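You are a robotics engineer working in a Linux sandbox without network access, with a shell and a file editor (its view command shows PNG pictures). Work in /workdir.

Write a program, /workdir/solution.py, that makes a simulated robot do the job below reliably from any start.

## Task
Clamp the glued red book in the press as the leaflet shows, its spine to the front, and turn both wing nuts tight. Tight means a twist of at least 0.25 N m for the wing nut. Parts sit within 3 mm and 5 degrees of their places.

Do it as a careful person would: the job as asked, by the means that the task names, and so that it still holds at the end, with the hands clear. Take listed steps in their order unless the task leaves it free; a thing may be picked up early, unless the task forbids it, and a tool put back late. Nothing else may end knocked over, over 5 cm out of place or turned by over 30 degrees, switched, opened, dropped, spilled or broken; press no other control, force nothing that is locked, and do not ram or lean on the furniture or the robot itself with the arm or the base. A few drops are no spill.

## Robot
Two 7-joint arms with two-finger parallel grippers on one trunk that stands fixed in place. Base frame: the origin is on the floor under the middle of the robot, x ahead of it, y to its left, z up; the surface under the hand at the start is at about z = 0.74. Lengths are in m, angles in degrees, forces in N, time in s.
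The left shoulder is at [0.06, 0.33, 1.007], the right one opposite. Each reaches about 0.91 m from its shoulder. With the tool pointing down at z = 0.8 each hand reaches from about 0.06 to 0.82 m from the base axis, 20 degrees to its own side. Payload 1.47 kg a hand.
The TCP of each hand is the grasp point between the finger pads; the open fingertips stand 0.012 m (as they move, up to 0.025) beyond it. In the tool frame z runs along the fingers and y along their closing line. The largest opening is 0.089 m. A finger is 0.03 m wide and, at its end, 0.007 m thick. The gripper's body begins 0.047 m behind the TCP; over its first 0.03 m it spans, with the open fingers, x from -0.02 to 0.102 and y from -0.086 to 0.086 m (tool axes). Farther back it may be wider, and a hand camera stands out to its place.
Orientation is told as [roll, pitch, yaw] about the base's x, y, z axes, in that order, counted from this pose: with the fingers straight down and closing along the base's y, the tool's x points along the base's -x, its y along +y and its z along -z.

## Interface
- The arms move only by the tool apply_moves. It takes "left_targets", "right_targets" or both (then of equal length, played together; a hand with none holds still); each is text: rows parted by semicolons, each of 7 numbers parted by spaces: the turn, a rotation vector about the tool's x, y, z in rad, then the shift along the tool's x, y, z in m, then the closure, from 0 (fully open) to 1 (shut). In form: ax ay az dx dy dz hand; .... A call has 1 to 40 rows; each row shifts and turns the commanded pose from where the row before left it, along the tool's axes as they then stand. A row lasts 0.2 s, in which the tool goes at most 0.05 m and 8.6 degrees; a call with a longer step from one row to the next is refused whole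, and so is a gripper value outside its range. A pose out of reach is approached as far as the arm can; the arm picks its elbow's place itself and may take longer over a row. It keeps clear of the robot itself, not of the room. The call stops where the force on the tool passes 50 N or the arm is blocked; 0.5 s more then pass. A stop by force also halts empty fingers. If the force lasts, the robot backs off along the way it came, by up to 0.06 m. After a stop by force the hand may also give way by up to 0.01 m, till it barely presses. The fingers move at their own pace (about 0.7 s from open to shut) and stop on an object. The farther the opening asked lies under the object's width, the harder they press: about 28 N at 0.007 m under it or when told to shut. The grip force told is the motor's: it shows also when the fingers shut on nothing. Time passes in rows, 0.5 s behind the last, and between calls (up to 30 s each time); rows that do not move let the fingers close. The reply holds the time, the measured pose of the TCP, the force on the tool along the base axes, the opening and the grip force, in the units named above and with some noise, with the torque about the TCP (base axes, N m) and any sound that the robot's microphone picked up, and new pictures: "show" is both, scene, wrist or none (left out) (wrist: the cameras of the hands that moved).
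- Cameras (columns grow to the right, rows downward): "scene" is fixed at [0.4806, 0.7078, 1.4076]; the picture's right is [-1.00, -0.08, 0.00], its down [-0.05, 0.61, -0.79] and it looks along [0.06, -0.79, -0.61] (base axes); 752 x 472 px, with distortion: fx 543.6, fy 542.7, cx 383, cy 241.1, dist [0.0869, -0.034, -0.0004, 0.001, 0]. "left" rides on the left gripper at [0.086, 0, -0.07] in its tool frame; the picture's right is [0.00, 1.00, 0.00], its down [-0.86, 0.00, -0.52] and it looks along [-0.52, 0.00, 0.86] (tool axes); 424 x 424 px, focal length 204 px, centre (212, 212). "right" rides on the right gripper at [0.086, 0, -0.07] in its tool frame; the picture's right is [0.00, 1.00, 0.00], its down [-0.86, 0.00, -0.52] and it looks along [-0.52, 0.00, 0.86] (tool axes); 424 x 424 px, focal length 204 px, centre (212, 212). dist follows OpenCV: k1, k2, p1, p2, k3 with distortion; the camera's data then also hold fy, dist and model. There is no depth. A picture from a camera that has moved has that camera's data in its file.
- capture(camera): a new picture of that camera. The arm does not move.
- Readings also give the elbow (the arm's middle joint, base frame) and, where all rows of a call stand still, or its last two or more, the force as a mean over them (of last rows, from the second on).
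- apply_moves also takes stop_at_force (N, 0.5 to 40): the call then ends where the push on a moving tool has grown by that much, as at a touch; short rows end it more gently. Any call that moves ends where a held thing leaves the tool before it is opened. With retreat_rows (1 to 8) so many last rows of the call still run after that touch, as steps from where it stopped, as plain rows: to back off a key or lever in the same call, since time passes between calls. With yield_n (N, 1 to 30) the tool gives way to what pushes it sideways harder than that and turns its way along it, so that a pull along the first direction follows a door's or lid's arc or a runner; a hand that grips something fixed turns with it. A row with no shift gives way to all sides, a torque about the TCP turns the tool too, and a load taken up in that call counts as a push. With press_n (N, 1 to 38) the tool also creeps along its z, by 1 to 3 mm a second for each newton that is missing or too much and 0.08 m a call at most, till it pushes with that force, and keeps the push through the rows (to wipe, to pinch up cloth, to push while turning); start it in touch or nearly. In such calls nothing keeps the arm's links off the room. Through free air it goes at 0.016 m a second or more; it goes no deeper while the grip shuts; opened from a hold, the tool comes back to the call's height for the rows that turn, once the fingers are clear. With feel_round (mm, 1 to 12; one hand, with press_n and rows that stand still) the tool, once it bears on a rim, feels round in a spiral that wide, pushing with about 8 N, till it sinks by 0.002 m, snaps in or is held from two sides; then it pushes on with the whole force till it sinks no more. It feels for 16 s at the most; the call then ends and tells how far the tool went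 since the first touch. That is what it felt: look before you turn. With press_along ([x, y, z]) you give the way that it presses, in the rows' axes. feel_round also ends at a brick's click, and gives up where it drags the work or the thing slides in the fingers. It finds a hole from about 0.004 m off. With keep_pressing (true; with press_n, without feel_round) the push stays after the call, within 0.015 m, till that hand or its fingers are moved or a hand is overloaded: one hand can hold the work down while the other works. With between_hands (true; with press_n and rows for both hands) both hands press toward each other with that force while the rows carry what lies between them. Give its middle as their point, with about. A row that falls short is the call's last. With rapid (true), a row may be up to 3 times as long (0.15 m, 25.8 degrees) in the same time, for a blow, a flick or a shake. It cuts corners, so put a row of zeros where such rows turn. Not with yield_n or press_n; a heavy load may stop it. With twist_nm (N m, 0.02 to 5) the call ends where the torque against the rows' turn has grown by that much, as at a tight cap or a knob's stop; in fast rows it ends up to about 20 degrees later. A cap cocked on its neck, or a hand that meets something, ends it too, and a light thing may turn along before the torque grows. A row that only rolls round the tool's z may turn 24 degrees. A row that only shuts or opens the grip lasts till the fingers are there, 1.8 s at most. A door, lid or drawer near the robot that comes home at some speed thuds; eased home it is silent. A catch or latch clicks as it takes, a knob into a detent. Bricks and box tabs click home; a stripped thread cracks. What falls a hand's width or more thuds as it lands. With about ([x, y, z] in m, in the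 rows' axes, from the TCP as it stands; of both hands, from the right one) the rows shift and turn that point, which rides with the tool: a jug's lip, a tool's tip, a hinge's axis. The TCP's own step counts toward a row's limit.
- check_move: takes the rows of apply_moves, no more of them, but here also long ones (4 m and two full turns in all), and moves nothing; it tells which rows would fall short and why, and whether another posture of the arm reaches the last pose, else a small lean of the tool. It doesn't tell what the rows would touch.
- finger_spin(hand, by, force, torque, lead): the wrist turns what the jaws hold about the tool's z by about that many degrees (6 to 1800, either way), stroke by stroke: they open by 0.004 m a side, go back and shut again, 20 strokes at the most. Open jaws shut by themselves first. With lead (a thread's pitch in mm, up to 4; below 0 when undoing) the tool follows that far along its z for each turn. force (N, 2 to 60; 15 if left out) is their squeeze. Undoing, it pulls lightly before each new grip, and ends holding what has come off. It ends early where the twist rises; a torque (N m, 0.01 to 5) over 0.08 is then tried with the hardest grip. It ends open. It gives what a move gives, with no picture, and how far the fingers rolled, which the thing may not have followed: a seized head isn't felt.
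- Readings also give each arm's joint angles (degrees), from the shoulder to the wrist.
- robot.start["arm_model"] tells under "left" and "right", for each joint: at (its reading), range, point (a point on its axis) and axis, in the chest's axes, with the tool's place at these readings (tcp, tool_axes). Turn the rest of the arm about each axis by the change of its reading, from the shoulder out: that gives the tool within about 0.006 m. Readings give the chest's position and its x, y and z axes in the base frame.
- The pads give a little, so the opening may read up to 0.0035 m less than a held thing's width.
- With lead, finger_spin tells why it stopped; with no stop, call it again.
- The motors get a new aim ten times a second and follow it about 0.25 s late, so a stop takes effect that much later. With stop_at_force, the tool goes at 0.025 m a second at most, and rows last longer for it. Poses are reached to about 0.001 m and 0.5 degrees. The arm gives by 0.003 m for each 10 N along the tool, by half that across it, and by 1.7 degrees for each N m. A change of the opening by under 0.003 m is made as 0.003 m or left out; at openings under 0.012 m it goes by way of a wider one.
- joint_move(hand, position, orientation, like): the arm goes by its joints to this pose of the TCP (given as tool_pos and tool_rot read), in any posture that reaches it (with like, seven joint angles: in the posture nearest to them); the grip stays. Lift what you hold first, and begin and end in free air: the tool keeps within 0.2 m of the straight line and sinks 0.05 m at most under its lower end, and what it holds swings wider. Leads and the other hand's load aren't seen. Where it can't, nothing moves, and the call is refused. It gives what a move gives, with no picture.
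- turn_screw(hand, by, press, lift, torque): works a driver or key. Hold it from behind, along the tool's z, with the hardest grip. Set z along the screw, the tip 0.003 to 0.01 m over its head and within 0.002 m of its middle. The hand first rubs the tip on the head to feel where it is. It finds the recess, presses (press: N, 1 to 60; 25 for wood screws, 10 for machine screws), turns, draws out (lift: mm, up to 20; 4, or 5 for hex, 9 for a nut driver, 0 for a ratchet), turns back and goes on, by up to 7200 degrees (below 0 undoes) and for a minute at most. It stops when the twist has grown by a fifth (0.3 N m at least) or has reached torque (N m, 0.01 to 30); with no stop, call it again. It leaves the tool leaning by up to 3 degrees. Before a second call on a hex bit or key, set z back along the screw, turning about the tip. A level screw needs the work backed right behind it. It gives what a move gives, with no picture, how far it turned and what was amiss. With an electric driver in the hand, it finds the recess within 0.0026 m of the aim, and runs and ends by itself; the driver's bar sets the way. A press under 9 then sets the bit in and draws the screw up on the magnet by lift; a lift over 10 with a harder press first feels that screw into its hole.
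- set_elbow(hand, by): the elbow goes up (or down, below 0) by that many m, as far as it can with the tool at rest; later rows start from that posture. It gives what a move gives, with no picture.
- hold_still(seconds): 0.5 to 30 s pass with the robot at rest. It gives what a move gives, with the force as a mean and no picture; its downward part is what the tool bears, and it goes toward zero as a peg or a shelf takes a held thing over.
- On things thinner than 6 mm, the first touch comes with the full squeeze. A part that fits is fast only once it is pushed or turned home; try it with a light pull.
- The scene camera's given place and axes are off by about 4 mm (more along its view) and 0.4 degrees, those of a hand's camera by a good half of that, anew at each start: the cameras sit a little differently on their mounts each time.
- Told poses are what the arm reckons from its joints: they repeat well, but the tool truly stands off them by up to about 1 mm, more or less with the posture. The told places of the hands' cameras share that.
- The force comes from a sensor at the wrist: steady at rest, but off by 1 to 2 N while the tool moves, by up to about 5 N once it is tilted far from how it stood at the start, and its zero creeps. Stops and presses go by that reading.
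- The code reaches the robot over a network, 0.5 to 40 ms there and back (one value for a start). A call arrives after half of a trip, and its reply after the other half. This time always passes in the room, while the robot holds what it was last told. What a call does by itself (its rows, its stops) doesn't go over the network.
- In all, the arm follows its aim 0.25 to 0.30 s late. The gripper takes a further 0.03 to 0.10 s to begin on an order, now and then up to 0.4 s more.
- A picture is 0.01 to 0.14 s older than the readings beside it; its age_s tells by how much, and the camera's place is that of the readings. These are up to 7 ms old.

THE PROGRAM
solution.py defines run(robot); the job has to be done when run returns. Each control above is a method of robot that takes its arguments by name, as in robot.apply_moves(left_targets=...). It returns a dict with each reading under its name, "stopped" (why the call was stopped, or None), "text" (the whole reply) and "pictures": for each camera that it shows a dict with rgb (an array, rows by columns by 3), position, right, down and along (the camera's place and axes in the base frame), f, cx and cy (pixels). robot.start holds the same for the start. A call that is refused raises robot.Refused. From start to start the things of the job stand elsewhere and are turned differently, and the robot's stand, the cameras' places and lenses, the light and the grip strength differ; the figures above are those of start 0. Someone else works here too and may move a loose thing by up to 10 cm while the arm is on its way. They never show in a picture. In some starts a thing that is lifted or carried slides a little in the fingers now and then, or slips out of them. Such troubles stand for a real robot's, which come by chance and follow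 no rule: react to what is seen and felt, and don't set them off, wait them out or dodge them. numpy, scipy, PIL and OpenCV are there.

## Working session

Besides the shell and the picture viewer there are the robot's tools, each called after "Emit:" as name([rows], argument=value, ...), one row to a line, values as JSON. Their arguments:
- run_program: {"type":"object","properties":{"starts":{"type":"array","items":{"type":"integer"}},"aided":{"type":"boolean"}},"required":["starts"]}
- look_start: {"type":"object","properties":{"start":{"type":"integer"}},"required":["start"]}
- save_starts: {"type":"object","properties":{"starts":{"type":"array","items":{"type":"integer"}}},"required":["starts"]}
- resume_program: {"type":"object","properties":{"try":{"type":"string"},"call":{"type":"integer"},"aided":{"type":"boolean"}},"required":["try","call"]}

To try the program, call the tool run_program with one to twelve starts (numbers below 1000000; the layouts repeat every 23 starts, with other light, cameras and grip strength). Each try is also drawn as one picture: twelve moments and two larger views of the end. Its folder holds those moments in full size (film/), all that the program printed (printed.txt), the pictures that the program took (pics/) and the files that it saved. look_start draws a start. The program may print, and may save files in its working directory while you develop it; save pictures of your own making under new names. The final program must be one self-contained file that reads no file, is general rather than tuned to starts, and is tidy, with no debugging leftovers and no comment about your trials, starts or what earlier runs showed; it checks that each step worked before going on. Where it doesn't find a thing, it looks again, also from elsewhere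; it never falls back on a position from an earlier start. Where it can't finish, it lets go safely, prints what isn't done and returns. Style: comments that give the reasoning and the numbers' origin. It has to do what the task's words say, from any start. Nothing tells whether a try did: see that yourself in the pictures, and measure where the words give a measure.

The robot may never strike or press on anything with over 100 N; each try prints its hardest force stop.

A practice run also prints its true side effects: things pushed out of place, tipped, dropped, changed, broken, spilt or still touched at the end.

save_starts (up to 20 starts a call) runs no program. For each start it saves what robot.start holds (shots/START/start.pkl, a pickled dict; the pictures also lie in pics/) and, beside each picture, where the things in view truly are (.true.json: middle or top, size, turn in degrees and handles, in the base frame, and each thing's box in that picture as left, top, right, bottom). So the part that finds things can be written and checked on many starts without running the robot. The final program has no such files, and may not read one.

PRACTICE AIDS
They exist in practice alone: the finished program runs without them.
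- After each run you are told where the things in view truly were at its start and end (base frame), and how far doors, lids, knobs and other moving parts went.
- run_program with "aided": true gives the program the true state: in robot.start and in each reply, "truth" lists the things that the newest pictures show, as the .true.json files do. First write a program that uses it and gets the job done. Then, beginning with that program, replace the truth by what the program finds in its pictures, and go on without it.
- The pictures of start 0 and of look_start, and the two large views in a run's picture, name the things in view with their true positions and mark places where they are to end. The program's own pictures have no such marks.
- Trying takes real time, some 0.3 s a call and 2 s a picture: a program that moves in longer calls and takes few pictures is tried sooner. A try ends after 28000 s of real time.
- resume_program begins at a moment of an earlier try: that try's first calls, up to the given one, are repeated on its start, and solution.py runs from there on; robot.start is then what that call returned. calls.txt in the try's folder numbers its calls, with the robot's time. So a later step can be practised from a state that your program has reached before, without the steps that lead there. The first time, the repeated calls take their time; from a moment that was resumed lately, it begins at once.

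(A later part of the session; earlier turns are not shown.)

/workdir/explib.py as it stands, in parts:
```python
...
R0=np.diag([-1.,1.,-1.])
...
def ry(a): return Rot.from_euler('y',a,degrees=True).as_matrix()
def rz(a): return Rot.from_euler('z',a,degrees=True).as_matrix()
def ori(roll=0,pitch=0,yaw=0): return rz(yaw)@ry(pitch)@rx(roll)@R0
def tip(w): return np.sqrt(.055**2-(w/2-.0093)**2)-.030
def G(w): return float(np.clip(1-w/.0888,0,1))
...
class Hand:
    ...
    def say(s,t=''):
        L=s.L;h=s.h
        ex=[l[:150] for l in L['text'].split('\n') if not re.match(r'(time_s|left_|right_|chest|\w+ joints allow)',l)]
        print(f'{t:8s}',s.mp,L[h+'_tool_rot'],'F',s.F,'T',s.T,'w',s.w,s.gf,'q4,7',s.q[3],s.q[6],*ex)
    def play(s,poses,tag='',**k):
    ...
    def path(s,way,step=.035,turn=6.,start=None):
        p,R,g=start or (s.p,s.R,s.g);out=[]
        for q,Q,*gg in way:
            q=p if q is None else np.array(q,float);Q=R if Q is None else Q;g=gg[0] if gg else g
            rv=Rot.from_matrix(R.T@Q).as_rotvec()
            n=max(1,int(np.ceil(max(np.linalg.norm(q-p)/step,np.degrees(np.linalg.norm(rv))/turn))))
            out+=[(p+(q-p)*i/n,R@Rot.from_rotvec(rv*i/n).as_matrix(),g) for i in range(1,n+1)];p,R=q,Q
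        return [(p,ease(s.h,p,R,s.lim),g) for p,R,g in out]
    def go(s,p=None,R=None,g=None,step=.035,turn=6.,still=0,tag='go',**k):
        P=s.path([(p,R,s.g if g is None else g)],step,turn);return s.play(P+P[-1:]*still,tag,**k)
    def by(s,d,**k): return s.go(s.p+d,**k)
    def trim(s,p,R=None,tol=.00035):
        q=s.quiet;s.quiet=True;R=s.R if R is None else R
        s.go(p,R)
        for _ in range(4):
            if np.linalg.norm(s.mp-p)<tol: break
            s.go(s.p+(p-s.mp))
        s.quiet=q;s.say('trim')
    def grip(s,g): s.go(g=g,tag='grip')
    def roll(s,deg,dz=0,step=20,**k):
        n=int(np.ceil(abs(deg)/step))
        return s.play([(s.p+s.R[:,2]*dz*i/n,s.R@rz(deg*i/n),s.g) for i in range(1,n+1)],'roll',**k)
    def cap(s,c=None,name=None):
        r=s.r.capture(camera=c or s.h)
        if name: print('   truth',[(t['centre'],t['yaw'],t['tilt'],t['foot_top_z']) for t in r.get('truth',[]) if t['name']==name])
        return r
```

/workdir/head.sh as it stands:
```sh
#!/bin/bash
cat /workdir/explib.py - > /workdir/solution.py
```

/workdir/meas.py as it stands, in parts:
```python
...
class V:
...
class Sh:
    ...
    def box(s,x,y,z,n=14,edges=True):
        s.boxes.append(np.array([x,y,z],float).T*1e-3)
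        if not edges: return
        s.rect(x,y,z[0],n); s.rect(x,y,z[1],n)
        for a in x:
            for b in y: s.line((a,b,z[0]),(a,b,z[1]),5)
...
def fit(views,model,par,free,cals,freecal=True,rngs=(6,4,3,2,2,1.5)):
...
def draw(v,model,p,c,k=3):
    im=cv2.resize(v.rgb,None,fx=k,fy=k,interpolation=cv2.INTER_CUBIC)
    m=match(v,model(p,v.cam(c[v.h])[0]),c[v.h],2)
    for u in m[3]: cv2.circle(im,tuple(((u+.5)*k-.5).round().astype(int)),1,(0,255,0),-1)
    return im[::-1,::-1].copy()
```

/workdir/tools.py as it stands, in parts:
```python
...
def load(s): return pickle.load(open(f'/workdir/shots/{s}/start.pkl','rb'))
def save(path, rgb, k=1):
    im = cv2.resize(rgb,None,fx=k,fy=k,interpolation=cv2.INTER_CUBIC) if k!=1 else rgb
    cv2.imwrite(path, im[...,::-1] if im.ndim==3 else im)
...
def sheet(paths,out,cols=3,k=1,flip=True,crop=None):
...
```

```bash
cd /workdir; cut -c1-135 $(ls -d runs/* | tail -1)/printed.txt | sed -n 17,46p
```

```text
grip     [0.6745 0.2842 0.8604] [0.0, 0.1, 90.0] F [ 0.4 -0.3 -0.4] T [0.02 0.06 0.01] w 0.0239 26.9 q4,7 87.3 -89.1
go       [0.6741 0.2847 0.9193] [0.1, 0.2, 90.0] F [ 0.   0.4 -3.7] T [-0.06  0.    0.01] w 0.0239 27.1 q4,7 82.7 -88.6
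   truth [([0.674, 0.286, 0.862], 0.0, 90, [0.808, 0.916])]
go       [0.6749 0.284  1.0187] [0.0, 0.2, 90.0] F [-0.1  0.1 -2.9] T [-0.03 -0.02 -0.01] w 0.0239 27.2 q4,7 68.2 -87.9
go       [0.5605 0.2845 0.933 ] [-76.3, -0.1, 90.2] F [ 0.1  0.2 -3.4] T [-0.02  0.06 -0.02] w 0.0239 26.7 q4,7 157.0 -61.5
go       [0.5607 0.0146 0.9353] [-76.9, 0.0, 90.2] F [-0.2  0.3 -3.3] T [-0.01  0.07 -0.05] w 0.0239 27.1 q4,7 125.3 -89.9
   truth [([0.617, 0.016, 0.923], 0.0, 90, [0.899, 0.946])]
go       [0.5604 0.0142 0.8381] [-76.9, 0.0, 90.2] F [ 0.   0.2 -3.1] T [-0.01  0.12 -0.02] w 0.0239 26.5 q4,7 120.7 -77.8
go       [0.5606 0.0134 0.8301] [-77.6, 0.0, 90.1] F [ 0.5 -0.1 -1.6] T [-0.04 -0.09  0.  ] w 0.0239 26.7 q4,7 119.5 -76.9 stopped in r
   truth [([0.617, 0.014, 0.818], 0.0, 90, [0.795, 0.841])]
grip     [0.5606 0.0136 0.8301] [-76.8, 0.2, 90.1] F [-0.1  0.3 -1.8] T [ 0.02 -0.07  0.02] w 0.0347 0.3 q4,7 120.0 -76.9
grip     [0.5608 0.0136 0.8298] [-76.8, 0.1, 90.1] F [ 0.2  0.1 -1.8] T [ 0.02 -0.07  0.02] w 0.0499 0.6 q4,7 119.9 -76.9
grip     [0.5609 0.0137 0.8305] [-76.9, 0.1, 90.1] F [ 0.   0.2 -1.8] T [ 0.01 -0.07  0.  ] w 0.0679 0.5 q4,7 119.9 -77.0
   truth [([0.612, 0.015, 0.808], 0.0, 90, [0.795, 0.82])]
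go       [0.5205 0.0138 0.83  ] [-76.9, 0.1, 90.1] F [ 0.   0.  -0.4] T [ 0.   -0.07  0.01] w 0.0679 0.2 q4,7 124.8 -77.7
go       [0.5215 0.0149 0.9298] [-76.7, 0.1, 90.1] F [-0.2  0.  -0.5] T [-0.01 -0.08  0.  ] w 0.0679 0.0 q4,7 129.7 -91.5
go       [0.5267 0.016  0.8822] [0.0, 0.4, 0.0] F [-0.2  0.1 -0.2] T [-0.02 -0.03  0.01] w 0.0887 0.0 q4,7 101.4 -154.1
   truth [([0.61, 0.015, 0.807], 0.0, 90, [0.795, 0.819])]
go       [0.5334 0.0154 0.8118] [0.2, 0.7, 0.0] F [ 0.1 -0.2 -0.2] T [0.01 0.01 0.01] w 0.0887 0.1 q4,7 102.6 -157.1
go       [0.5615 0.015  0.8109] [0.2, 0.7, 0.0] F [-0.8 -0.4 -0.2] T [ 0.02 -0.02  0.  ] w 0.0887 0.1 q4,7 95.8 -158.3 stopped in row 1
   truth [([0.631, 0.015, 0.807], 3.0, 90, [0.795, 0.819])]
go       [0.5515 0.0157 0.8106] [0.2, 0.7, 0.0] F [ 0.2  0.3 -0.2] T [-0.04  0.02  0.01] w 0.0887 0.0 q4,7 98.3 -157.8
go       [0.5505 0.0157 0.9304] [0.1, 0.7, 0.0] F [-0.4  0.2 -0.6] T [-0.02 -0.05 -0.01] w 0.0887 0.0 q4,7 91.1 -154.8
   truth [([0.631, 0.015, 0.807], 179.0, 90, [0.795, 0.819])]
go       [0.5787 0.3393 0.9121] [-0.1, 0.4, 73.1] F [ 0.3  0.1 -0.6] T [-0.03  0.04  0.  ] w 0.0601 0.0 q4,7 110.5 -118.8
trim     [0.5792 0.3391 0.7862] [-0.1, 0.3, 73.1] F [ 0.2  0.2 -0.2] T [-0.03  0.02  0.01] w 0.0601 0.1 q4,7 115.7 -127.3
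grip     [0.5792 0.3391 0.7864] [-0.1, 0.3, 73.0] F [-0.3  0.   0.1] T [-0.12  0.   -0.03] w 0.036 26.6 q4,7 115.7 -127.3
go       [0.5784 0.3395 0.9363] [0.0, 0.3, 73.0] F [ 0.2 -0.4 -2.1] T [0.05 0.03 0.  ] w 0.036 26.7 q4,7 108.5 -117.3
go       [0.6363 0.0163 0.9367] [-0.2, 0.2, 90.2] F [ 0.7  0.2 -1.6] T [-0.04  0.09 -0.01] w 0.036 26.7 q4,7 64.4 -73.1
trim     [0.636  0.015  0.8606] [-0.2, 0.2, 90.1] F [ 0.4 -0.2 -1.5] T [0.03 0.05 0.  ] w 0.036 27.0 q4,7 72.1 -74.3
```

```bash
cd /workdir; python -c "
from tools import *
f=[x for x in sorted(glob.glob('runs/011_start1/pics/*.png'))[3:] if 'scene' not in x]
print(len(f))
sheet([f[i] for i in [0,1,3,4,5,7,8,9,10,11,12,15]],'v/a.png',4,.9)"
```

```text
17
```

View /workdir/v/a.png

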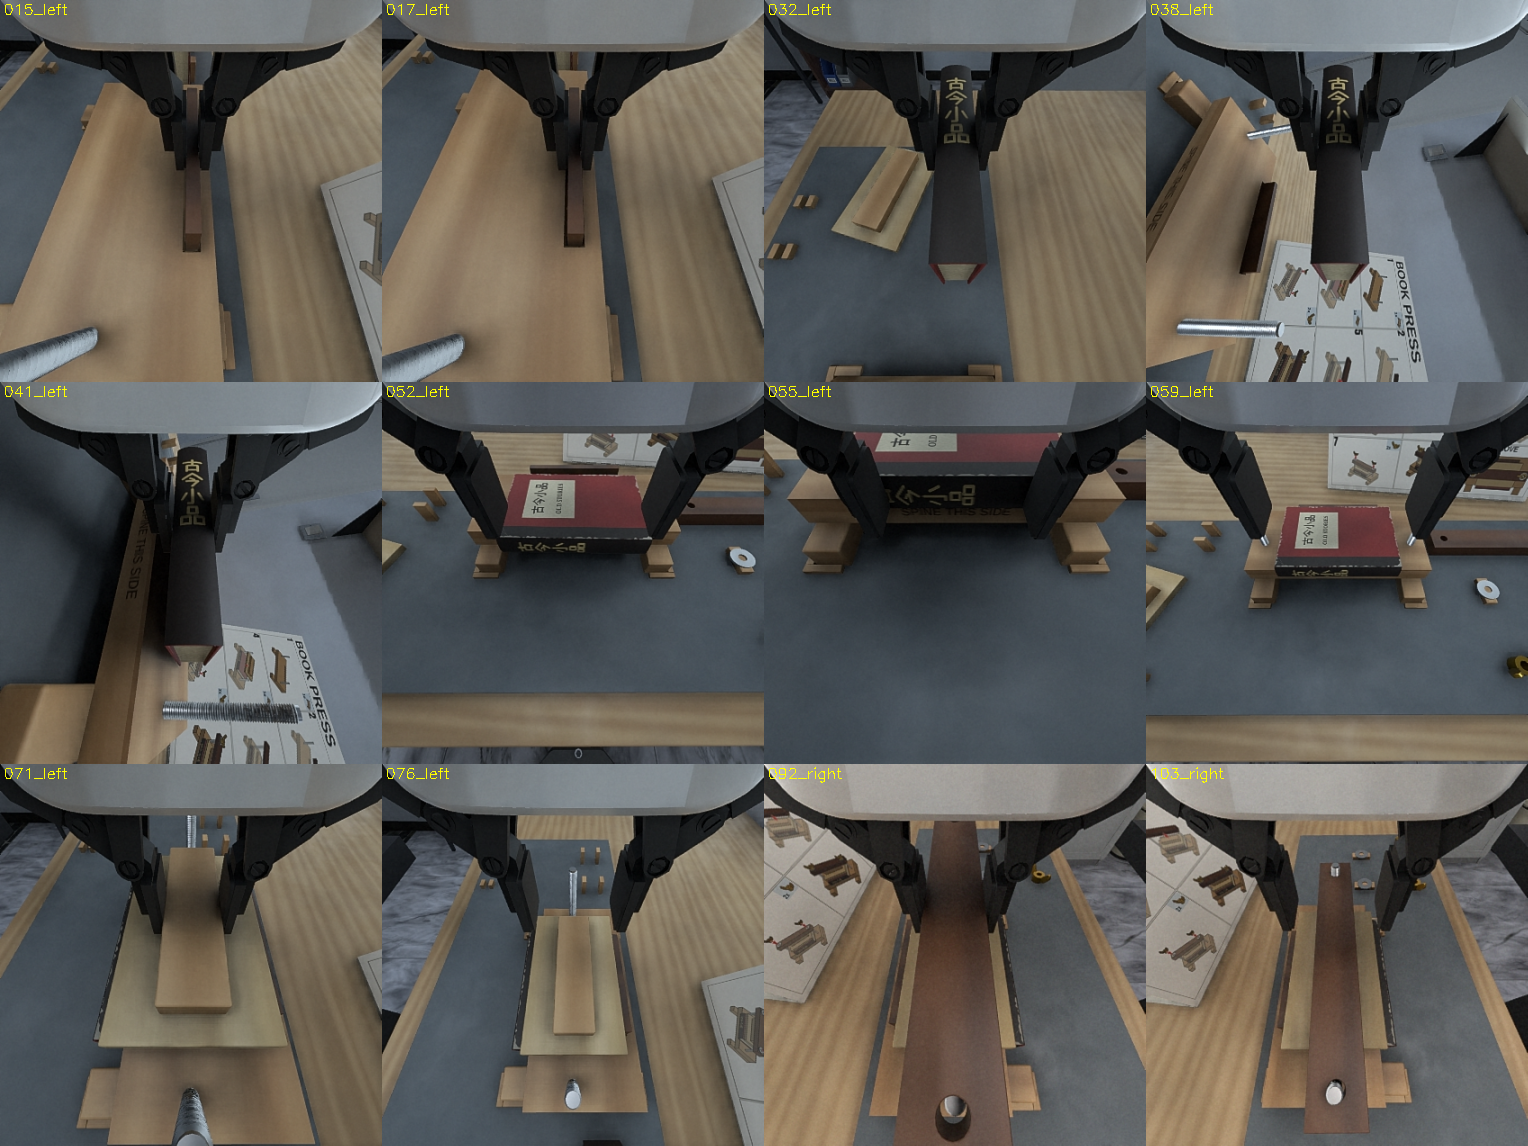

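```bash
cd /workdir
tail -4 runs/011_start1/calls.txt | cut -c1-150; cat > m2.py <<'E'
from meas import *
par,cals=pickle.load(open('m1.pkl','rb'))
views=[V(f) for f in sorted(glob.glob('runs/011_start1/pics/*right.png'))[-2:]]
def model(p,o):
    b=Sh((.635+p['x']*1e-3,.015+p['y']*1e-3,.749),p['a'])
    b.box((-45.4,67.8),(-125,125),(22,46),24)
    for s in (-1,1): b.box((-75,75),sorted((s*91,s*119)),(0,22),8)
    b.box((-62,47),(-76,76),(46,70),edges=False);b.box((-47,47),(-80,80),(70,80),edges=False)
    c=Sh((.635+p['cx']*1e-3,.015+p['cy']*1e-3,.749),p['ca']); c.box((-19,19),(-125,125),(96,118))
    return [b,c]
p,c=fit(views,model,dict(x=0,y=0,a=0,cx=0,cy=0,ca=0),['x','y','a','cx','cy','ca'],cals,freecal=False)
save('v/a.png',np.hstack([draw(v,model,p,c,2) for v in views]))
E
python m2.py
```

```text
85 124.1 s apply_moves
86 124.1 s capture
87 127.7 s apply_moves
88 127.7 s capture
n 301 median 0.253 x=-0.37(0.05) y=-0.85(0.05) a=0.12(0.02) cx=-0.80(0.05) cy=-1.62(0.03) ca=0.46(0.04)
{'left': array([ 1.5769, -0.3672, -3.1345,  0.1076, -0.1372,  0.0405]), 'right': array([-0.5382, -1.1271, -6.1084,  0.0411, -0.0497, -0.0686])}
```

```bash
cd /workdir; cat > seq2.py <<'E'
def run(robot):
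    A=Hand(robot,'right');A.quiet=True
    B=np.array([.635,.015,.749]);m=1e-3
    def at(x,y,z): return B+np.array([x,y,z])*m
    def tcp(P,R,w): return P-R[:,2]*tip(w)
    R=ori(0,0,0)
    A.go(tcp(at(-57,-220,170),R,.03),R,g=G(.05));A.trim(tcp(at(-57,-220,5),R,.03));A.grip(1);A.say('washer');A.cap(name='washer')
    A.by([0,0,.15]);A.trim(tcp(at(-.4,-105.8,129-3+3),R,.03));A.cap(name='washer')
    A.by([0,0,-.015],step=.002,stop_at_force=3);A.say('down');A.cap(name='washer')
    A.grip(G(.045));A.by([0,0,.04]);A.cap(name='washer')
    R=ori(0,0,-64)
    A.go(tcp(at(-157,-220,170),R,.021),R,g=G(.04))
    A.trim(tcp(at(-157,-220,2),R,.021));A.grip(1)
    A.by([0,0,.16]);R=ori(0,0,-20)
    A.trim(tcp(at(-.4,-105.8,129+2+3),R,.021),R);A.cap(name='wing nut')
    A.by([0,0,-.012],step=.001,stop_at_force=2);A.say('touch')
    A.roll(60,press_n=3,step=10);A.say('start')
    A.grip(G(.028))
    for i in range(16):
        r=A.roll(180,dz=.00075,twist_nm=.08);A.say('stroke');A.cap(name='wing nut') if i%3==0 else 0
        if r: break
        A.grip(G(.066));A.roll(-180);A.grip(G(.028))
    for i in range(30):
        A.roll(4,step=2);A.say('tight')
        if abs(A.T[2])>.4: break
    A.cap(name='wing nut')
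    A.grip(G(.066));A.by([0,0,.04]);A.cap(name='wing nut')
E
./head.sh < seq2.py
```

```text
(no output)
```

Emit:
resume_program(try="runs/011_start1", call=87, aided=true)

```text
start 1: the program ran to its end; ended at 277 s after 113 calls; force stops 0; side effects: none; picture: runs/012_start1/film.png
truly, at the start (base frame, m): fence strip middle [0.458, 0.285, 0.765], turned -90.0 degrees; glued book middle [0.675, 0.285, 0.803], turned 0.0 degrees; pressing board middle [0.579, 0.339, 0.762], turned -107.0 degrees; cross bar middle [0.665, -0.265, 0.76], turned -90.0 degrees; washer middle [0.578, -0.205, 0.758], turned -90.0 degrees; washer middle [0.578, -0.305, 0.758], turned -90.0 degrees; wing nut middle [0.478, -0.205, 0.762], turned 116.0 degrees; wing nut middle [0.482, -0.362, 0.762], turned -107.0 degrees; press kit board middle [0.58, 0.015, 0.759], turned -90.0 degrees; book press bed middle [0.635, 0.015, 0.814], turned -90.0 degrees
truly, at the end (base frame, m): fence strip middle [0.689, 0.014, 0.799], turned -90.0 degrees; glued book middle [0.63, 0.015, 0.807], turned -105.0 degrees; pressing board middle [0.636, 0.014, 0.832], turned -90.0 degrees; cross bar middle [0.635, 0.014, 0.858], turned -90.0 degrees; washer middle [0.636, -0.09, 0.867], turned -111.0 degrees; washer middle [0.578, -0.305, 0.758], turned -90.0 degrees; wing nut middle [0.635, -0.09, 0.881], turned -115.0 degrees; wing nut middle [0.482, -0.362, 0.762], turned -107.0 degrees; book press bed middle [0.635, 0.015, 0.814], turned -90.0 degrees; press kit board middle [0.58, 0.015, 0.759], turned -90.0 degrees; book press leaflet middle [0.907, -0.182, 0.873], turned -96.0 degrees
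0.2, 99.3] F [-1.8 -2.   1.6] T [-0.01  0.02  0.05] w 0.0279 0.7 q4,7 81.1 83.9
tight    [ 0.635  -0.0911  0.893 ] [0.0, 0.1, 95.6] F [-1.8 -2.2  0.9] T [-0.01  0.09  0.06] w 0.0279 1.3 q4,7 81.0 87.4
tight    [ 0.6349 -0.0911  0.8931] [-0.1, 0.2, 91.3] F [-2.4 -2.2  1. ] T [0.   0.05 0.06] w 0.0279 1.0 q4,7 81.2 91.5
tight    [ 0.6348 -0.0912  0.8931] [-0.1, -0.1, 87.4] F [-2.2 -2.7  1.2] T [0.01 0.05 0.06] w 0.0279 0.8 q4,7 81.4 95.0
tight    [ 0.6348 -0.091   0.8932] [-0.4, 0.2, 83.6] F [-2.2 -2.1  0.8] T [-0.01  0.07  0.04] w 0.0279 1.1 q4,7 81.5 98.8
tight    [ 0.6347 -0.0911  0.8932] [-0.3, -0.1, 79.6] F [-1.8 -2.   0.4] T [-0.04  0.09  0.05] w 0.0279 0.7 q4,7 81.6 102.4
tight    [ 0.6347 -0.0911  0.8931] [-0.2, 0.1, 75.3] F [-2.  -2.3  0.4] T [-0.04  0.13  0.07] w 0.0279 1.1 q4,7 81.2 106.7
tight    [ 0.6345 -0.0909  0.8929] [-0.1, -0.2, 71.5] F [-2.5 -2.3  0.6] T [-0.05  0.03  0.07] w 0.0279 1.1 q4,7 81.4 110.1
tight    [ 0.6347 -0.0906  0.8927] [0.1, -0.1, 67.6] F [-3.7 -2.1  1. ] T [-0.03  0.07  0.08] w 0.0279 1.1 q4,7 80.9 113.8
tight    [ 0.6345 -0.0905  0.8929] [-0.1, 0.0, 63.5] F [-3.1 -0.4  0.6] T [-0.01  0.02  0.07] w 0.0285 1.7 q4,7 81.0 117.8
tight    [ 0.6345 -0.0905  0.8929] [-0.4, 0.1, 59.6] F [-2.7 -0.2  0.1] T [-0.01  0.07  0.07] w 0.0279 1.9 q4,7 81.2 121.6
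tight    [ 0.6346 -0.0905  0.8927] [0.0, -0.1, 55.4] F [-4.7 -1.8  1.4] T [0.02 0.07 0.09] w 0.0279 1.9 q4,7 80.8 124.9
tight    [ 0.6346 -0.0904  0.8928] [-0.3, -0.1, 51.6] F [-3.6 -0.7  0.8] T [0.04 0.06 0.05] w 0.0279 1.7 q4,7 81.0 128.6
tight    [ 0.6346 -0.0904  0.8928] [-0.2, 0.1, 47.5] F [-3.2 -0.8  0.8] T [0.03 0.06 0.07] w 0.0279 1.9 q4,7 80.6 132.5
tight    [ 0.6346 -0.0903  0.8928] [-0.3, -0.2, 43.7] F [-3.6 -1.3  0.6] T [0.1  0.03 0.08] w 0.0279 1.3 q4,7 81.0 136.1
tight    [ 0.6347 -0.0903  0.8927] [-0.1, -0.1, 39.6] F [-3.  -0.4  0.9] T [0.   0.04 0.07] w 0.0279 1.3 q4,7 80.7 140.0
tight    [ 0.6347 -0.0903  0.8927] [-0.3, -0.1, 35.5] F [-3.8 -0.5  0.9] T [0.06 0.05 0.08] w 0.0279 1.4 q4,7 80.8 144.0
tight    [ 0.6348 -0.0903  0.8927] [-0.2, 0.0, 31.4] F [-3.2 -0.4  0.3] T [0.05 0.05 0.07] w 0.0279 1.0 q4,7 80.4 147.9
tight    [ 0.6348 -0.0902  0.8927] [-0.4, -0.1, 27.5] F [-2.4 -0.1  0.7] T [-0.02  0.14  0.08] w 0.0279 1.1 q4,7 80.6 151.6
   truth [([0.635, -0.09, 0.881], -115.0, 0, [0.868, 0.894]), ([0.482, -0.362, 0.762], -107.0, 0, [0.749, 0.774])]
   truth [([0.635, -0.09, 0.881], -115.0, 0, [0.868, 0.894]), ([0.482, -0.362, 0.762], -107.0, 0, [0.749, 0.774])]
```

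```bash
cd /workdir; cut -c1-135 $(ls -d runs/* | tail -1)/printed.txt | head -30
```

```text
trim     [ 0.5782 -0.2051  0.7787] [-0.1, 0.1, 0.2] F [ 0.3 -0.1  0.6] T [0.01 0.04 0.  ] w 0.0499 0.1 q4,7 113.4 -172.8
washer   [ 0.5781 -0.2059  0.7786] [-0.1, 0.1, 0.2] F [-0.1 -0.6  0.3] T [ 0.08 -0.02  0.01] w 0.0301 26.9 q4,7 113.5 -172.9
   truth [([0.578, -0.206, 0.758], -90.0, 0, [0.757, 0.76]), ([0.578, -0.305, 0.758], -90.0, 0, [0.757, 0.759])]
trim     [ 0.6349 -0.0905  0.9032] [-0.1, 0.1, 0.2] F [ 0.  -0.4  0.4] T [0.05 0.01 0.  ] w 0.0301 26.6 q4,7 81.8 -161.1
   truth [([0.635, -0.09, 0.883], -90.0, 0, [0.882, 0.884]), ([0.578, -0.305, 0.758], -90.0, 0, [0.757, 0.759])]
down     [ 0.635  -0.0909  0.8917] [0.0, 0.1, 0.2] F [-0.1 -0.6  0.9] T [ 0.09 -0.01  0.  ] w 0.0301 26.9 q4,7 82.8 -161.2 stopped in r
   truth [([0.635, -0.091, 0.871], -90.0, 0, [0.87, 0.873]), ([0.578, -0.305, 0.758], -90.0, 0, [0.757, 0.759])]
   truth [([0.635, -0.091, 0.868], -90.0, 0, [0.867, 0.869]), ([0.578, -0.305, 0.758], -90.0, 0, [0.757, 0.759])]
trim     [ 0.4778 -0.205   0.7758] [0.1, -0.2, -64.2] F [ 0.2 -0.5  0.5] T [ 0.06  0.03 -0.01] w 0.0397 0.1 q4,7 136.0 -105.1
trim     [ 0.6351 -0.0911  0.9087] [-0.2, -0.1, -20.1] F [ 0.3 -0.4 -0.4] T [ 0.04  0.05 -0.01] w 0.0208 26.4 q4,7 81.2 -141.4
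   truth [([0.635, -0.091, 0.895], 160.0, 0, [0.882, 0.907]), ([0.482, -0.362, 0.762], -107.0, 0, [0.749, 0.774])]
touch    [ 0.6348 -0.0906  0.9039] [-0.2, -0.1, -20.1] F [ 0.4 -0.1  0.8] T [ 0.06  0.05 -0.01] w 0.0208 26.8 q4,7 81.7 -141.4 stopped 
start    [ 0.6342 -0.0915  0.9038] [-0.1, -0.1, -80.5] F [-4.4 -2.4  4.2] T [0.   0.13 0.02] w 0.0208 26.5 q4,7 81.7 -84.1
stroke   [ 0.6351 -0.0915  0.9015] [-0.2, 0.0, 99.9] F [ 1.1 -0.3  0.1] T [0.02 0.   0.02] w 0.0285 1.1 q4,7 80.8 83.2
   truth [([0.634, -0.09, 0.889], -43.0, 0, [0.876, 0.901]), ([0.482, -0.362, 0.762], -107.0, 0, [0.749, 0.774])]
stroke   [ 0.6351 -0.0915  0.9007] [0.0, 0.1, 100.1] F [-0.3  0.3 -0.2] T [ 0.01 -0.04  0.03] w 0.0285 1.0 q4,7 80.6 83.7
stroke   [ 0.6349 -0.0911  0.8998] [0.0, 0.3, 99.7] F [ 0.7  0.1 -0.2] T [0.01 0.   0.02] w 0.0288 0.5 q4,7 80.5 83.7
stroke   [ 0.6351 -0.0914  0.8993] [-0.2, 0.2, 99.6] F [-0.5 -0.3  0.4] T [0.02 0.03 0.03] w 0.0279 0.6 q4,7 80.9 83.6
   truth [([0.634, -0.09, 0.886], 137.0, 0, [0.874, 0.899]), ([0.482, -0.362, 0.762], -107.0, 0, [0.749, 0.774])]
stroke   [ 0.635  -0.0916  0.8982] [-0.1, 0.1, 99.9] F [-0.6 -0.2  0.2] T [ 0.03 -0.02  0.02] w 0.0285 0.9 q4,7 81.0 83.5
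stroke   [ 0.6347 -0.091   0.897 ] [-0.3, 0.2, 99.6] F [ 0.5 -0.7  0.6] T [0.06 0.01 0.02] w 0.0285 1.0 q4,7 81.3 83.7
stroke   [ 0.6352 -0.0914  0.8963] [0.1, 0.2, 99.9] F [ 0.  -0.4  0.2] T [0.06 0.03 0.03] w 0.0288 0.9 q4,7 80.8 83.7
   truth [([0.634, -0.09, 0.884], -42.0, 0, [0.872, 0.897]), ([0.482, -0.362, 0.762], -107.0, 0, [0.749, 0.774])]
stroke   [ 0.6351 -0.0915  0.8957] [-0.3, 0.0, 100.0] F [ 1.1 -0.5  0.7] T [0.06 0.04 0.02] w 0.0276 1.3 q4,7 81.5 83.6
stroke   [ 0.6351 -0.0916  0.8944] [-0.3, 0.0, 99.7] F [-0.5 -1.1  1.5] T [0.06 0.02 0.03] w 0.0279 0.6 q4,7 81.5 83.4
stroke   [ 0.6346 -0.0913  0.894 ] [-0.1, 0.1, 100.0] F [ 0.2 -0.3  1.5] T [ 0.01 -0.03  0.01] w 0.0285 0.4 q4,7 81.4 83.1
   truth [([0.634, -0.09, 0.882], 137.0, 0, [0.869, 0.895]), ([0.482, -0.362, 0.762], -107.0, 0, [0.749, 0.774])]
stroke   [ 0.6356 -0.0909  0.8933] [-0.2, 0.3, 147.3] F [-0.4 -0.4  0.7] T [ 0.06 -0.07 -0.02] w 0.0285 0.1 q4,7 82.0 39.2 stopped in r
tight    [ 0.6353 -0.0907  0.8931] [-0.2, 0.3, 143.4] F [ 0.1 -0.1  0.2] T [-0.01  0.04 -0.01] w 0.0285 0.2 q4,7 82.0 42.9
tight    [ 0.6352 -0.0906  0.893 ] [-0.2, 0.2, 139.4] F [-0.6 -0.2  0.2] T [ 0.01 -0.05  0.04] w 0.0288 1.2 q4,7 82.0 46.7
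```

```bash
cd /workdir
cat >> explib.py <<'E'
def leaned(az,lean,spin): return rz(az)@ry(-lean)@rz(spin-az)@R0
def turnto(A,p,az,lean,spin,spin0):
    """spin first upright, then lean"""
    n=max(1,int(abs(spin-spin0)/40)+1)
    A.play(A.path([(A.p+(np.array(p)-A.p)*i/(n+1),ori(0,0,spin0+(spin-spin0)*i/n)) for i in range(1,n+1)]+[(p,leaned(az,lean,spin))]))
E
cat > seq3.py <<'E'
def run(robot):
    A=Hand(robot,'right');A.quiet=True
    B=np.array([.635,.015,.749]);m=1e-3
    def at(x,y,z): return B+np.array([x,y,z])*m
    def tcp(P,R,w,q=(-.010,0,-.005)): return P-R@(np.array(q)+[0,0,tip(w)])
    A.by([0,0,.03]);A.grip(G(.03))
    for lean in (20,40):
        R=leaned(0,lean,-180)
        if lean==20: turnto(A,tcp(at(-150,-280,160),R,.03),0,lean,-180,-332)
        A.go(tcp(at(-150,-280,14),R,.03),R);A.by([0,0,-.015],step=.001,stop_at_force=2)
        print('lean',lean,'pad point over mat',(A.mp-tcp(at(0,0,0),A.mR,A.w))[2]);A.by([0,0,.03])
    A.go(tcp(at(-57,-320,40),R,.03),R,g=G(.045));A.cap();A.trim(tcp(at(-57,-320,9),R,.03));A.grip(1);A.say('washer');A.cap(name='washer')
    A.by([0,0,.15]);A.cap(name='washer')
    R=leaned(38,40,38-180);rod=at(0,104.5,129)
    A.go(tcp(rod+[-.028,-.022,.03],R,.03),R);A.go(tcp(rod+[-.028,-.022,.012],R,.03),R);A.cap(name='washer')
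    A.trim(tcp(rod+[0,0,.004],R,.03));A.cap(name='washer')
    A.by([0,0,-.015],step=.002,stop_at_force=3);A.say('down');A.cap(name='washer')
    A.grip(G(.042));A.by([0,0,.05]);A.cap(name='washer')
    # nut at .482,-.362 wings along 73
    R=leaned(73,40,73-180)
    A.go(tcp(at(-153,-377,200),R,.021),R,g=G(.04));A.go(tcp(at(-153,-377,50),R,.021));A.cap()
    A.trim(tcp(at(-153,-377,8.5),R,.021));A.grip(1);A.say('nut')
    A.by([0,0,.18]);A.cap(name='wing nut');R=leaned(50,40,50-180)
    A.go(tcp(rod+[-.025,-.03,.045],R,.021),R);A.go(tcp(rod+[-.025,-.03,.02],R,.021),R);A.cap(name='wing nut')
    A.trim(tcp(rod+[0,0,.0085+.003],R,.021),R);A.cap(name='wing nut')
    A.by([0,0,-.012],step=.001,stop_at_force=2);A.say('touch');A.cap(name='wing nut')
    P=A.mp-tcp(0*rod,A.mR,.021);print(P-rod)
    A.play([(tcp(P-[0,0,.0008],leaned(a,40,a-180),.021),leaned(a,40,a-180),1) for a in range(47,-5,-3)]);A.say('start')
    A.grip(G(.035));A.by([0,0,.05]);A.cap(name='wing nut');A.by([0,0,.002])
E
./head.sh < seq3.py; tail -2 runs/012_start1/calls.txt
```

```text
199 277.2 s apply_moves
200 277.2 s capture
```

Emit:
resume_program(try="runs/012_start1", call=199, aided=true)

```text
start 1: the program ran to its end; ended at 348 s after 61 calls; force stops 0; side effects: none; picture: runs/013_start1/film.png
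truly, at the start (base frame, m): fence strip middle [0.458, 0.285, 0.765], turned -90.0 degrees; glued book middle [0.675, 0.285, 0.803], turned 0.0 degrees; pressing board middle [0.579, 0.339, 0.762], turned -107.0 degrees; cross bar middle [0.665, -0.265, 0.76], turned -90.0 degrees; washer middle [0.578, -0.205, 0.758], turned -90.0 degrees; washer middle [0.578, -0.305, 0.758], turned -90.0 degrees; wing nut middle [0.478, -0.205, 0.762], turned 116.0 degrees; wing nut middle [0.482, -0.362, 0.762], turned -107.0 degrees; press kit board middle [0.58, 0.015, 0.759], turned -90.0 degrees; book press bed middle [0.635, 0.015, 0.814], turned -90.0 degrees
truly, at the end (base frame, m): fence strip middle [0.689, 0.015, 0.799], turned -90.0 degrees; glued book middle [0.631, 0.015, 0.807], turned -80.0 degrees; pressing board middle [0.637, 0.015, 0.832], turned -90.0 degrees; cross bar middle [0.635, 0.015, 0.858], turned -89.0 degrees; washer middle [0.636, -0.09, 0.867], turned -111.0 degrees; washer middle [0.635, 0.12, 0.874], turned -53.0 degrees; wing nut middle [0.635, -0.09, 0.881], turned -115.0 degrees; wing nut middle [0.635, 0.12, 0.889], turned 176.0 degrees; book press bed middle [0.635, 0.015, 0.814], turned -90.0 degrees; press kit board middle [0.58, 0.015, 0.759], turned -90.0 degrees; book press leaflet middle [0.907, -0.182, 0.873], turned -96.0 degrees
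[-0.1 -0.2  0.3] T [-0.02  0.    0.01] w 0.0301 26.8 q4,7 146.4 18.2
   truth [([0.636, -0.09, 0.867], -111.0, 2, [0.865, 0.869]), ([0.578, -0.305, 0.758], -90.0, 0, [0.757, 0.76])]
   truth [([0.636, -0.09, 0.867], -111.0, 2, [0.865, 0.869]), ([0.578, -0.305, 0.909], -90.0, 0, [0.907, 0.91])]
   truth [([0.636, -0.09, 0.867], -111.0, 2, [0.865, 0.869]), ([0.606, 0.099, 0.89], -52.0, 0, [0.888, 0.891])]
trim     [0.6311 0.1159 0.9031] [0.5, 39.9, -141.5] F [ 0.2  0.2 -0.6] T [-0.03 -0.01 -0.01] w 0.0301 27.3 q4,7 94.1 -42.9
   truth [([0.636, -0.09, 0.867], -111.0, 2, [0.865, 0.869]), ([0.635, 0.119, 0.882], -52.0, 0, [0.881, 0.884])]
down     [0.6312 0.1163 0.9017] [0.5, 39.9, -141.5] F [ 0.1  0.2 -0.2] T [-0.04 -0.02 -0.02] w 0.0301 26.8 q4,7 94.1 -42.9 stopped in row 4 (right hand): the force on the tool changed by as much as was asked; the commanded pose now lies on the row's line, as far along as t
   truth [([0.636, -0.09, 0.867], -111.0, 2, [0.865, 0.869]), ([0.636, 0.12, 0.881], -52.0, 0, [0.88, 0.882])]
   truth [([0.636, -0.09, 0.867], -111.0, 2, [0.865, 0.869]), ([0.634, 0.12, 0.874], -53.0, 2, [0.872, 0.876])]
trim     [ 0.4796 -0.3672  0.7799] [-0.3, 40.0, -107.0] F [0.  0.4 0.1] T [-0.09  0.01 -0.02] w 0.0415 0.0 q4,7 138.5 -116.9
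nut      [ 0.4795 -0.3672  0.7799] [-0.3, 40.0, -107.0] F [0.3 0.7 0.1] T [-0.09  0.02  0.  ] w 0.0208 26.7 q4,7 138.5 -116.9
   truth [([0.635, -0.09, 0.881], -115.0, 0, [0.868, 0.894]), ([0.482, -0.362, 0.941], -107.0, 0, [0.928, 0.953])]
   truth [([0.635, -0.09, 0.881], -115.0, 0, [0.868, 0.894]), ([0.611, 0.09, 0.901], -130.0, 0, [0.888, 0.914])]
trim     [0.6306 0.1153 0.9116] [-0.2, 39.9, -130.0] F [ 0.3  0.4 -0.7] T [-0.06  0.02  0.01] w 0.0208 26.6 q4,7 92.8 -60.9
   truth [([0.635, -0.09, 0.881], -115.0, 0, [0.868, 0.894]), ([0.634, 0.12, 0.894], -132.0, 0, [0.881, 0.906])]
touch    [0.6311 0.1155 0.9089] [-0.2, 39.9, -130.0] F [ 0.2 -0.2 -0.4] T [-0.02  0.02  0.03] w 0.0208 27.2 q4,7 92.6 -61.2 stopped in row 4 (right hand): the force on the tool changed by as much as was asked; the commanded pose now lies on the row's line, as far along as t
   truth [([0.635, -0.09, 0.881], -115.0, 0, [0.868, 0.894]), ([0.635, 0.12, 0.891], -130.0, 0, [0.878, 0.904])]
[-0.0006 -0.      0.0092]
start    [0.6289 0.1202 0.9073] [0.1, 39.9, 175.8] F [ 1.5  1.1 -4.5] T [0.04 0.   0.08] w 0.0208 27.3 q4,7 83.8 29.4
   truth [([0.635, -0.09, 0.881], -115.0, 0, [0.868, 0.894]), ([0.635, 0.12, 0.889], 176.0, 0, [0.877, 0.902])]
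```

```bash
cd /workdir; python -c "
from tools import *
f=[x for x in sorted(glob.glob(sorted(glob.glob('runs/*'))[-1]+'/pics/*.png')) if 'right' in x][-13:]
sheet([f[i] for i in [0,2,3,4,6,7,9,12]],'v/a.png',4,1.3,crop=(60,100,364,404))"
```

```text
(no output)
```

View /workdir/v/a.png

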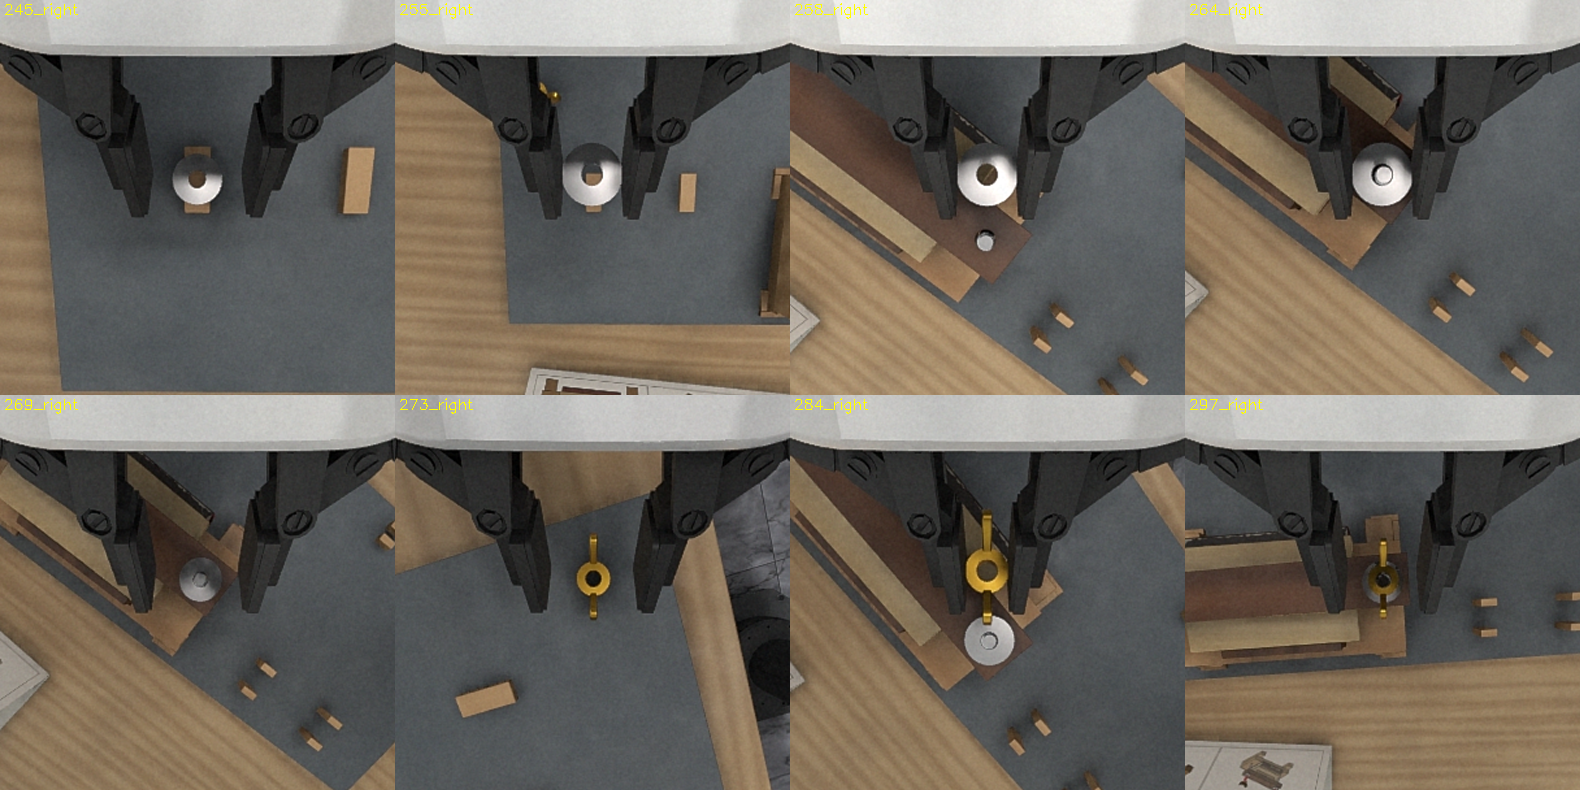

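```bash
cd /workdir; grep lean runs/013_start1/printed.txt; tail -1 runs/013_start1/calls.txt; cat > seq4.py <<'E'
def run(robot):
    A=Hand(robot,'right');A.quiet=True
    def pose(rod,zb,az,lean,spin):
        R=leaned(az,lean,spin); return np.array([*rod,zb+.017])-R[:,2]*(tip(.028)-.011),R
    rod=(.635,.1198);zb=.8765;az=38;lean=10
    # wings along 176 => spin -184 or -4
    A.play(A.path([pose(rod,zb+.04,az,lean,s)+(G(.066),) for s in (-184,-120,-60,-4)]))
    A.go(*pose(rod,zb,az,lean,-4));A.grip(G(.028));A.say('in')
    s0=-4;s1=-4-37-180
    for i in range(12):
        slow=i>=5
        P=[pose(rod,zb-.00075*(s-s0)/(s1-s0),az,lean,s)+(G(.028),) for s in np.linspace(s0,s1,30 if slow else 12)[1:]]
        if slow:
            r=A.play(P,twist_nm=.15)
        else:
            for k in range(0,11,3):
                r=A.play(P[k:k+3]);A.say('part') if i==2 else 0
        A.say('stroke');zb-=.00075
        if r: break
        s0=-4-20
        A.grip(G(.066));A.roll(s1-s0);A.go(*pose(rod,zb,az,lean,s0));A.grip(G(.028))
    A.cap(name='wing nut');A.cap(name='cross bar')
    for i in range(30):
        A.roll(4,step=2);A.say('tight')
        if abs(A.T[2])>.55: break
    A.cap(name='wing nut');A.cap(name='cross bar');A.cap(name='book press bed')
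    A.grip(G(.066));A.by([0,0,.04]);A.cap(name='wing nut')
E
./head.sh < seq4.py
```

```text
lean 20 pad point over mat 0.006565006174912402
lean 40 pad point over mat 0.007073511678137967
260 348.4 s apply_moves
```

Emit:
resume_program(try="runs/013_start1", call=260, aided=true)

```text
start 1: the program ran to its end; ended at 451 s after 76 calls; force stops 0; side effects: none; picture: runs/014_start1/film.png
truly, at the start (base frame, m): fence strip middle [0.458, 0.285, 0.765], turned -90.0 degrees; glued book middle [0.675, 0.285, 0.803], turned 0.0 degrees; pressing board middle [0.579, 0.339, 0.762], turned -107.0 degrees; cross bar middle [0.665, -0.265, 0.76], turned -90.0 degrees; washer middle [0.578, -0.205, 0.758], turned -90.0 degrees; washer middle [0.578, -0.305, 0.758], turned -90.0 degrees; wing nut middle [0.478, -0.205, 0.762], turned 116.0 degrees; wing nut middle [0.482, -0.362, 0.762], turned -107.0 degrees; press kit board middle [0.58, 0.015, 0.759], turned -90.0 degrees; book press bed middle [0.635, 0.015, 0.814], turned -90.0 degrees
truly, at the end (base frame, m): fence strip middle [0.689, 0.015, 0.799], turned -90.0 degrees; glued book middle [0.631, 0.016, 0.807], turned -87.0 degrees; pressing board middle [0.637, 0.015, 0.832], turned -90.0 degrees; cross bar middle [0.635, 0.015, 0.857], turned -90.0 degrees; washer middle [0.635, -0.089, 0.867], turned -111.0 degrees; washer middle [0.635, 0.12, 0.872], turned 115.0 degrees; wing nut middle [0.635, -0.09, 0.881], turned -115.0 degrees; wing nut middle [0.635, 0.121, 0.885], turned -92.0 degrees; book press bed middle [0.635, 0.016, 0.814], turned -90.0 degrees; press kit board middle [0.58, 0.015, 0.759], turned -90.0 degrees; book press leaflet middle [0.907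, -0.182, 0.873], turned -96.0 degrees
0.0288 1.8 q4,7 52.5 78.5
tight    [0.6336 0.1195 0.9018] [-9.9, -2.1, 116.7] F [-2.  -1.9  0.1] T [-0.09  0.04  0.13] w 0.0291 2.1 q4,7 52.4 82.8
tight    [0.6314 0.1206 0.9027] [-9.3, -2.7, 113.8] F [-1.1  1.5  0.2] T [-0.22 -0.02 -0.01] w 0.0223 0.2 q4,7 51.4 85.8 stopped in row 2 (right hand): the held thing left the tool; the commanded pose is now the measured one
tight    [0.6324 0.1196 0.9029] [-9.3, -3.3, 108.9] F [0.  0.  0.6] T [-0.03  0.03  0.01] w 0.0279 0.1 q4,7 51.7 90.5
tight    [0.6328 0.1198 0.904 ] [-9.1, -4.0, 105.3] F [0.  0.1 0.9] T [-0.05  0.05  0.  ] w 0.0279 0.1 q4,7 51.7 94.1
tight    [0.6334 0.1196 0.9032] [-8.9, -4.7, 101.1] F [0.1 0.2 0.3] T [-0.01 -0.01  0.03] w 0.0279 0.3 q4,7 52.0 98.1
tight    [0.6335 0.1195 0.9029] [-8.5, -5.2, 97.5] F [0.1 0.1 0.1] T [-0.04  0.03  0.02] w 0.0285 0.1 q4,7 51.8 101.8
tight    [0.6336 0.1196 0.9032] [-8.3, -6.0, 93.3] F [1.2 0.7 0.1] T [-0.04  0.01  0.04] w 0.0285 0.5 q4,7 52.4 105.7
tight    [0.6337 0.1198 0.9029] [-7.5, -6.5, 89.2] F [0.1 0.1 0.2] T [-0.02  0.05  0.01] w 0.0291 0.0 q4,7 51.5 110.1
tight    [0.6332 0.1199 0.9027] [-7.0, -7.0, 85.4] F [ 0.4 -0.1 -0.1] T [-0.01  0.07  0.02] w 0.0276 0.1 q4,7 51.6 113.9
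tight    [0.6333 0.1198 0.9028] [-6.5, -7.2, 81.3] F [ 0.3 -0.2  0.1] T [0.   0.06 0.03] w 0.0276 0.0 q4,7 51.0 118.1
tight    [0.6338 0.1193 0.9033] [-6.2, -7.7, 77.1] F [2.1 0.1 1.2] T [-0.02 -0.02  0.06] w 0.0279 1.3 q4,7 51.5 122.2
tight    [0.6331 0.1194 0.9027] [-5.3, -8.5, 73.7] F [0.7 0.4 0.4] T [-0.1   0.13  0.01] w 0.0291 0.0 q4,7 52.0 125.2
tight    [0.6335 0.119  0.9029] [-4.9, -8.5, 69.3] F [-0.1 -0.3 -0.2] T [ 0.01 -0.02  0.01] w 0.0276 0.0 q4,7 51.5 129.7
tight    [0.6338 0.1194 0.9032] [-4.5, -8.9, 65.0] F [ 2.7  0.4 -0.4] T [0.04 0.04 0.08] w 0.0279 1.2 q4,7 51.7 134.1
tight    [0.6331 0.1216 0.9035] [-3.5, -9.1, 62.1] F [3.3 3.6 0.1] T [-0.06 -0.08  0.24] w 0.0232 6.9 q4,7 50.4 137.3
tight    [0.633  0.1196 0.9029] [-3.3, -9.5, 57.2] F [1.2 0.8 0.4] T [-0.04  0.    0.05] w 0.0285 0.9 q4,7 51.8 141.1
tight    [0.6333 0.1208 0.9034] [-2.1, -9.3, 54.4] F [ 2.8  2.5 -0.1] T [-0.07  0.11  0.78] w 0.0264 17.6 q4,7 49.7 144.4
   truth [([0.635, -0.09, 0.881], -115.0, 1, [0.868, 0.894]), ([0.635, 0.121, 0.885], -92.0, 0, [0.873, 0.898])]
   truth [([0.635, 0.015, 0.857], -90.0, 1, [0.844, 0.871])]
   truth [([0.635, 0.016, 0.814], -90.0, 0, [0.749, 0.878])]
   truth [([0.635, -0.09, 0.881], -115.0, 1, [0.868, 0.894]), ([0.635, 0.121, 0.885], -92.0, 0, [0.873, 0.898])]
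```

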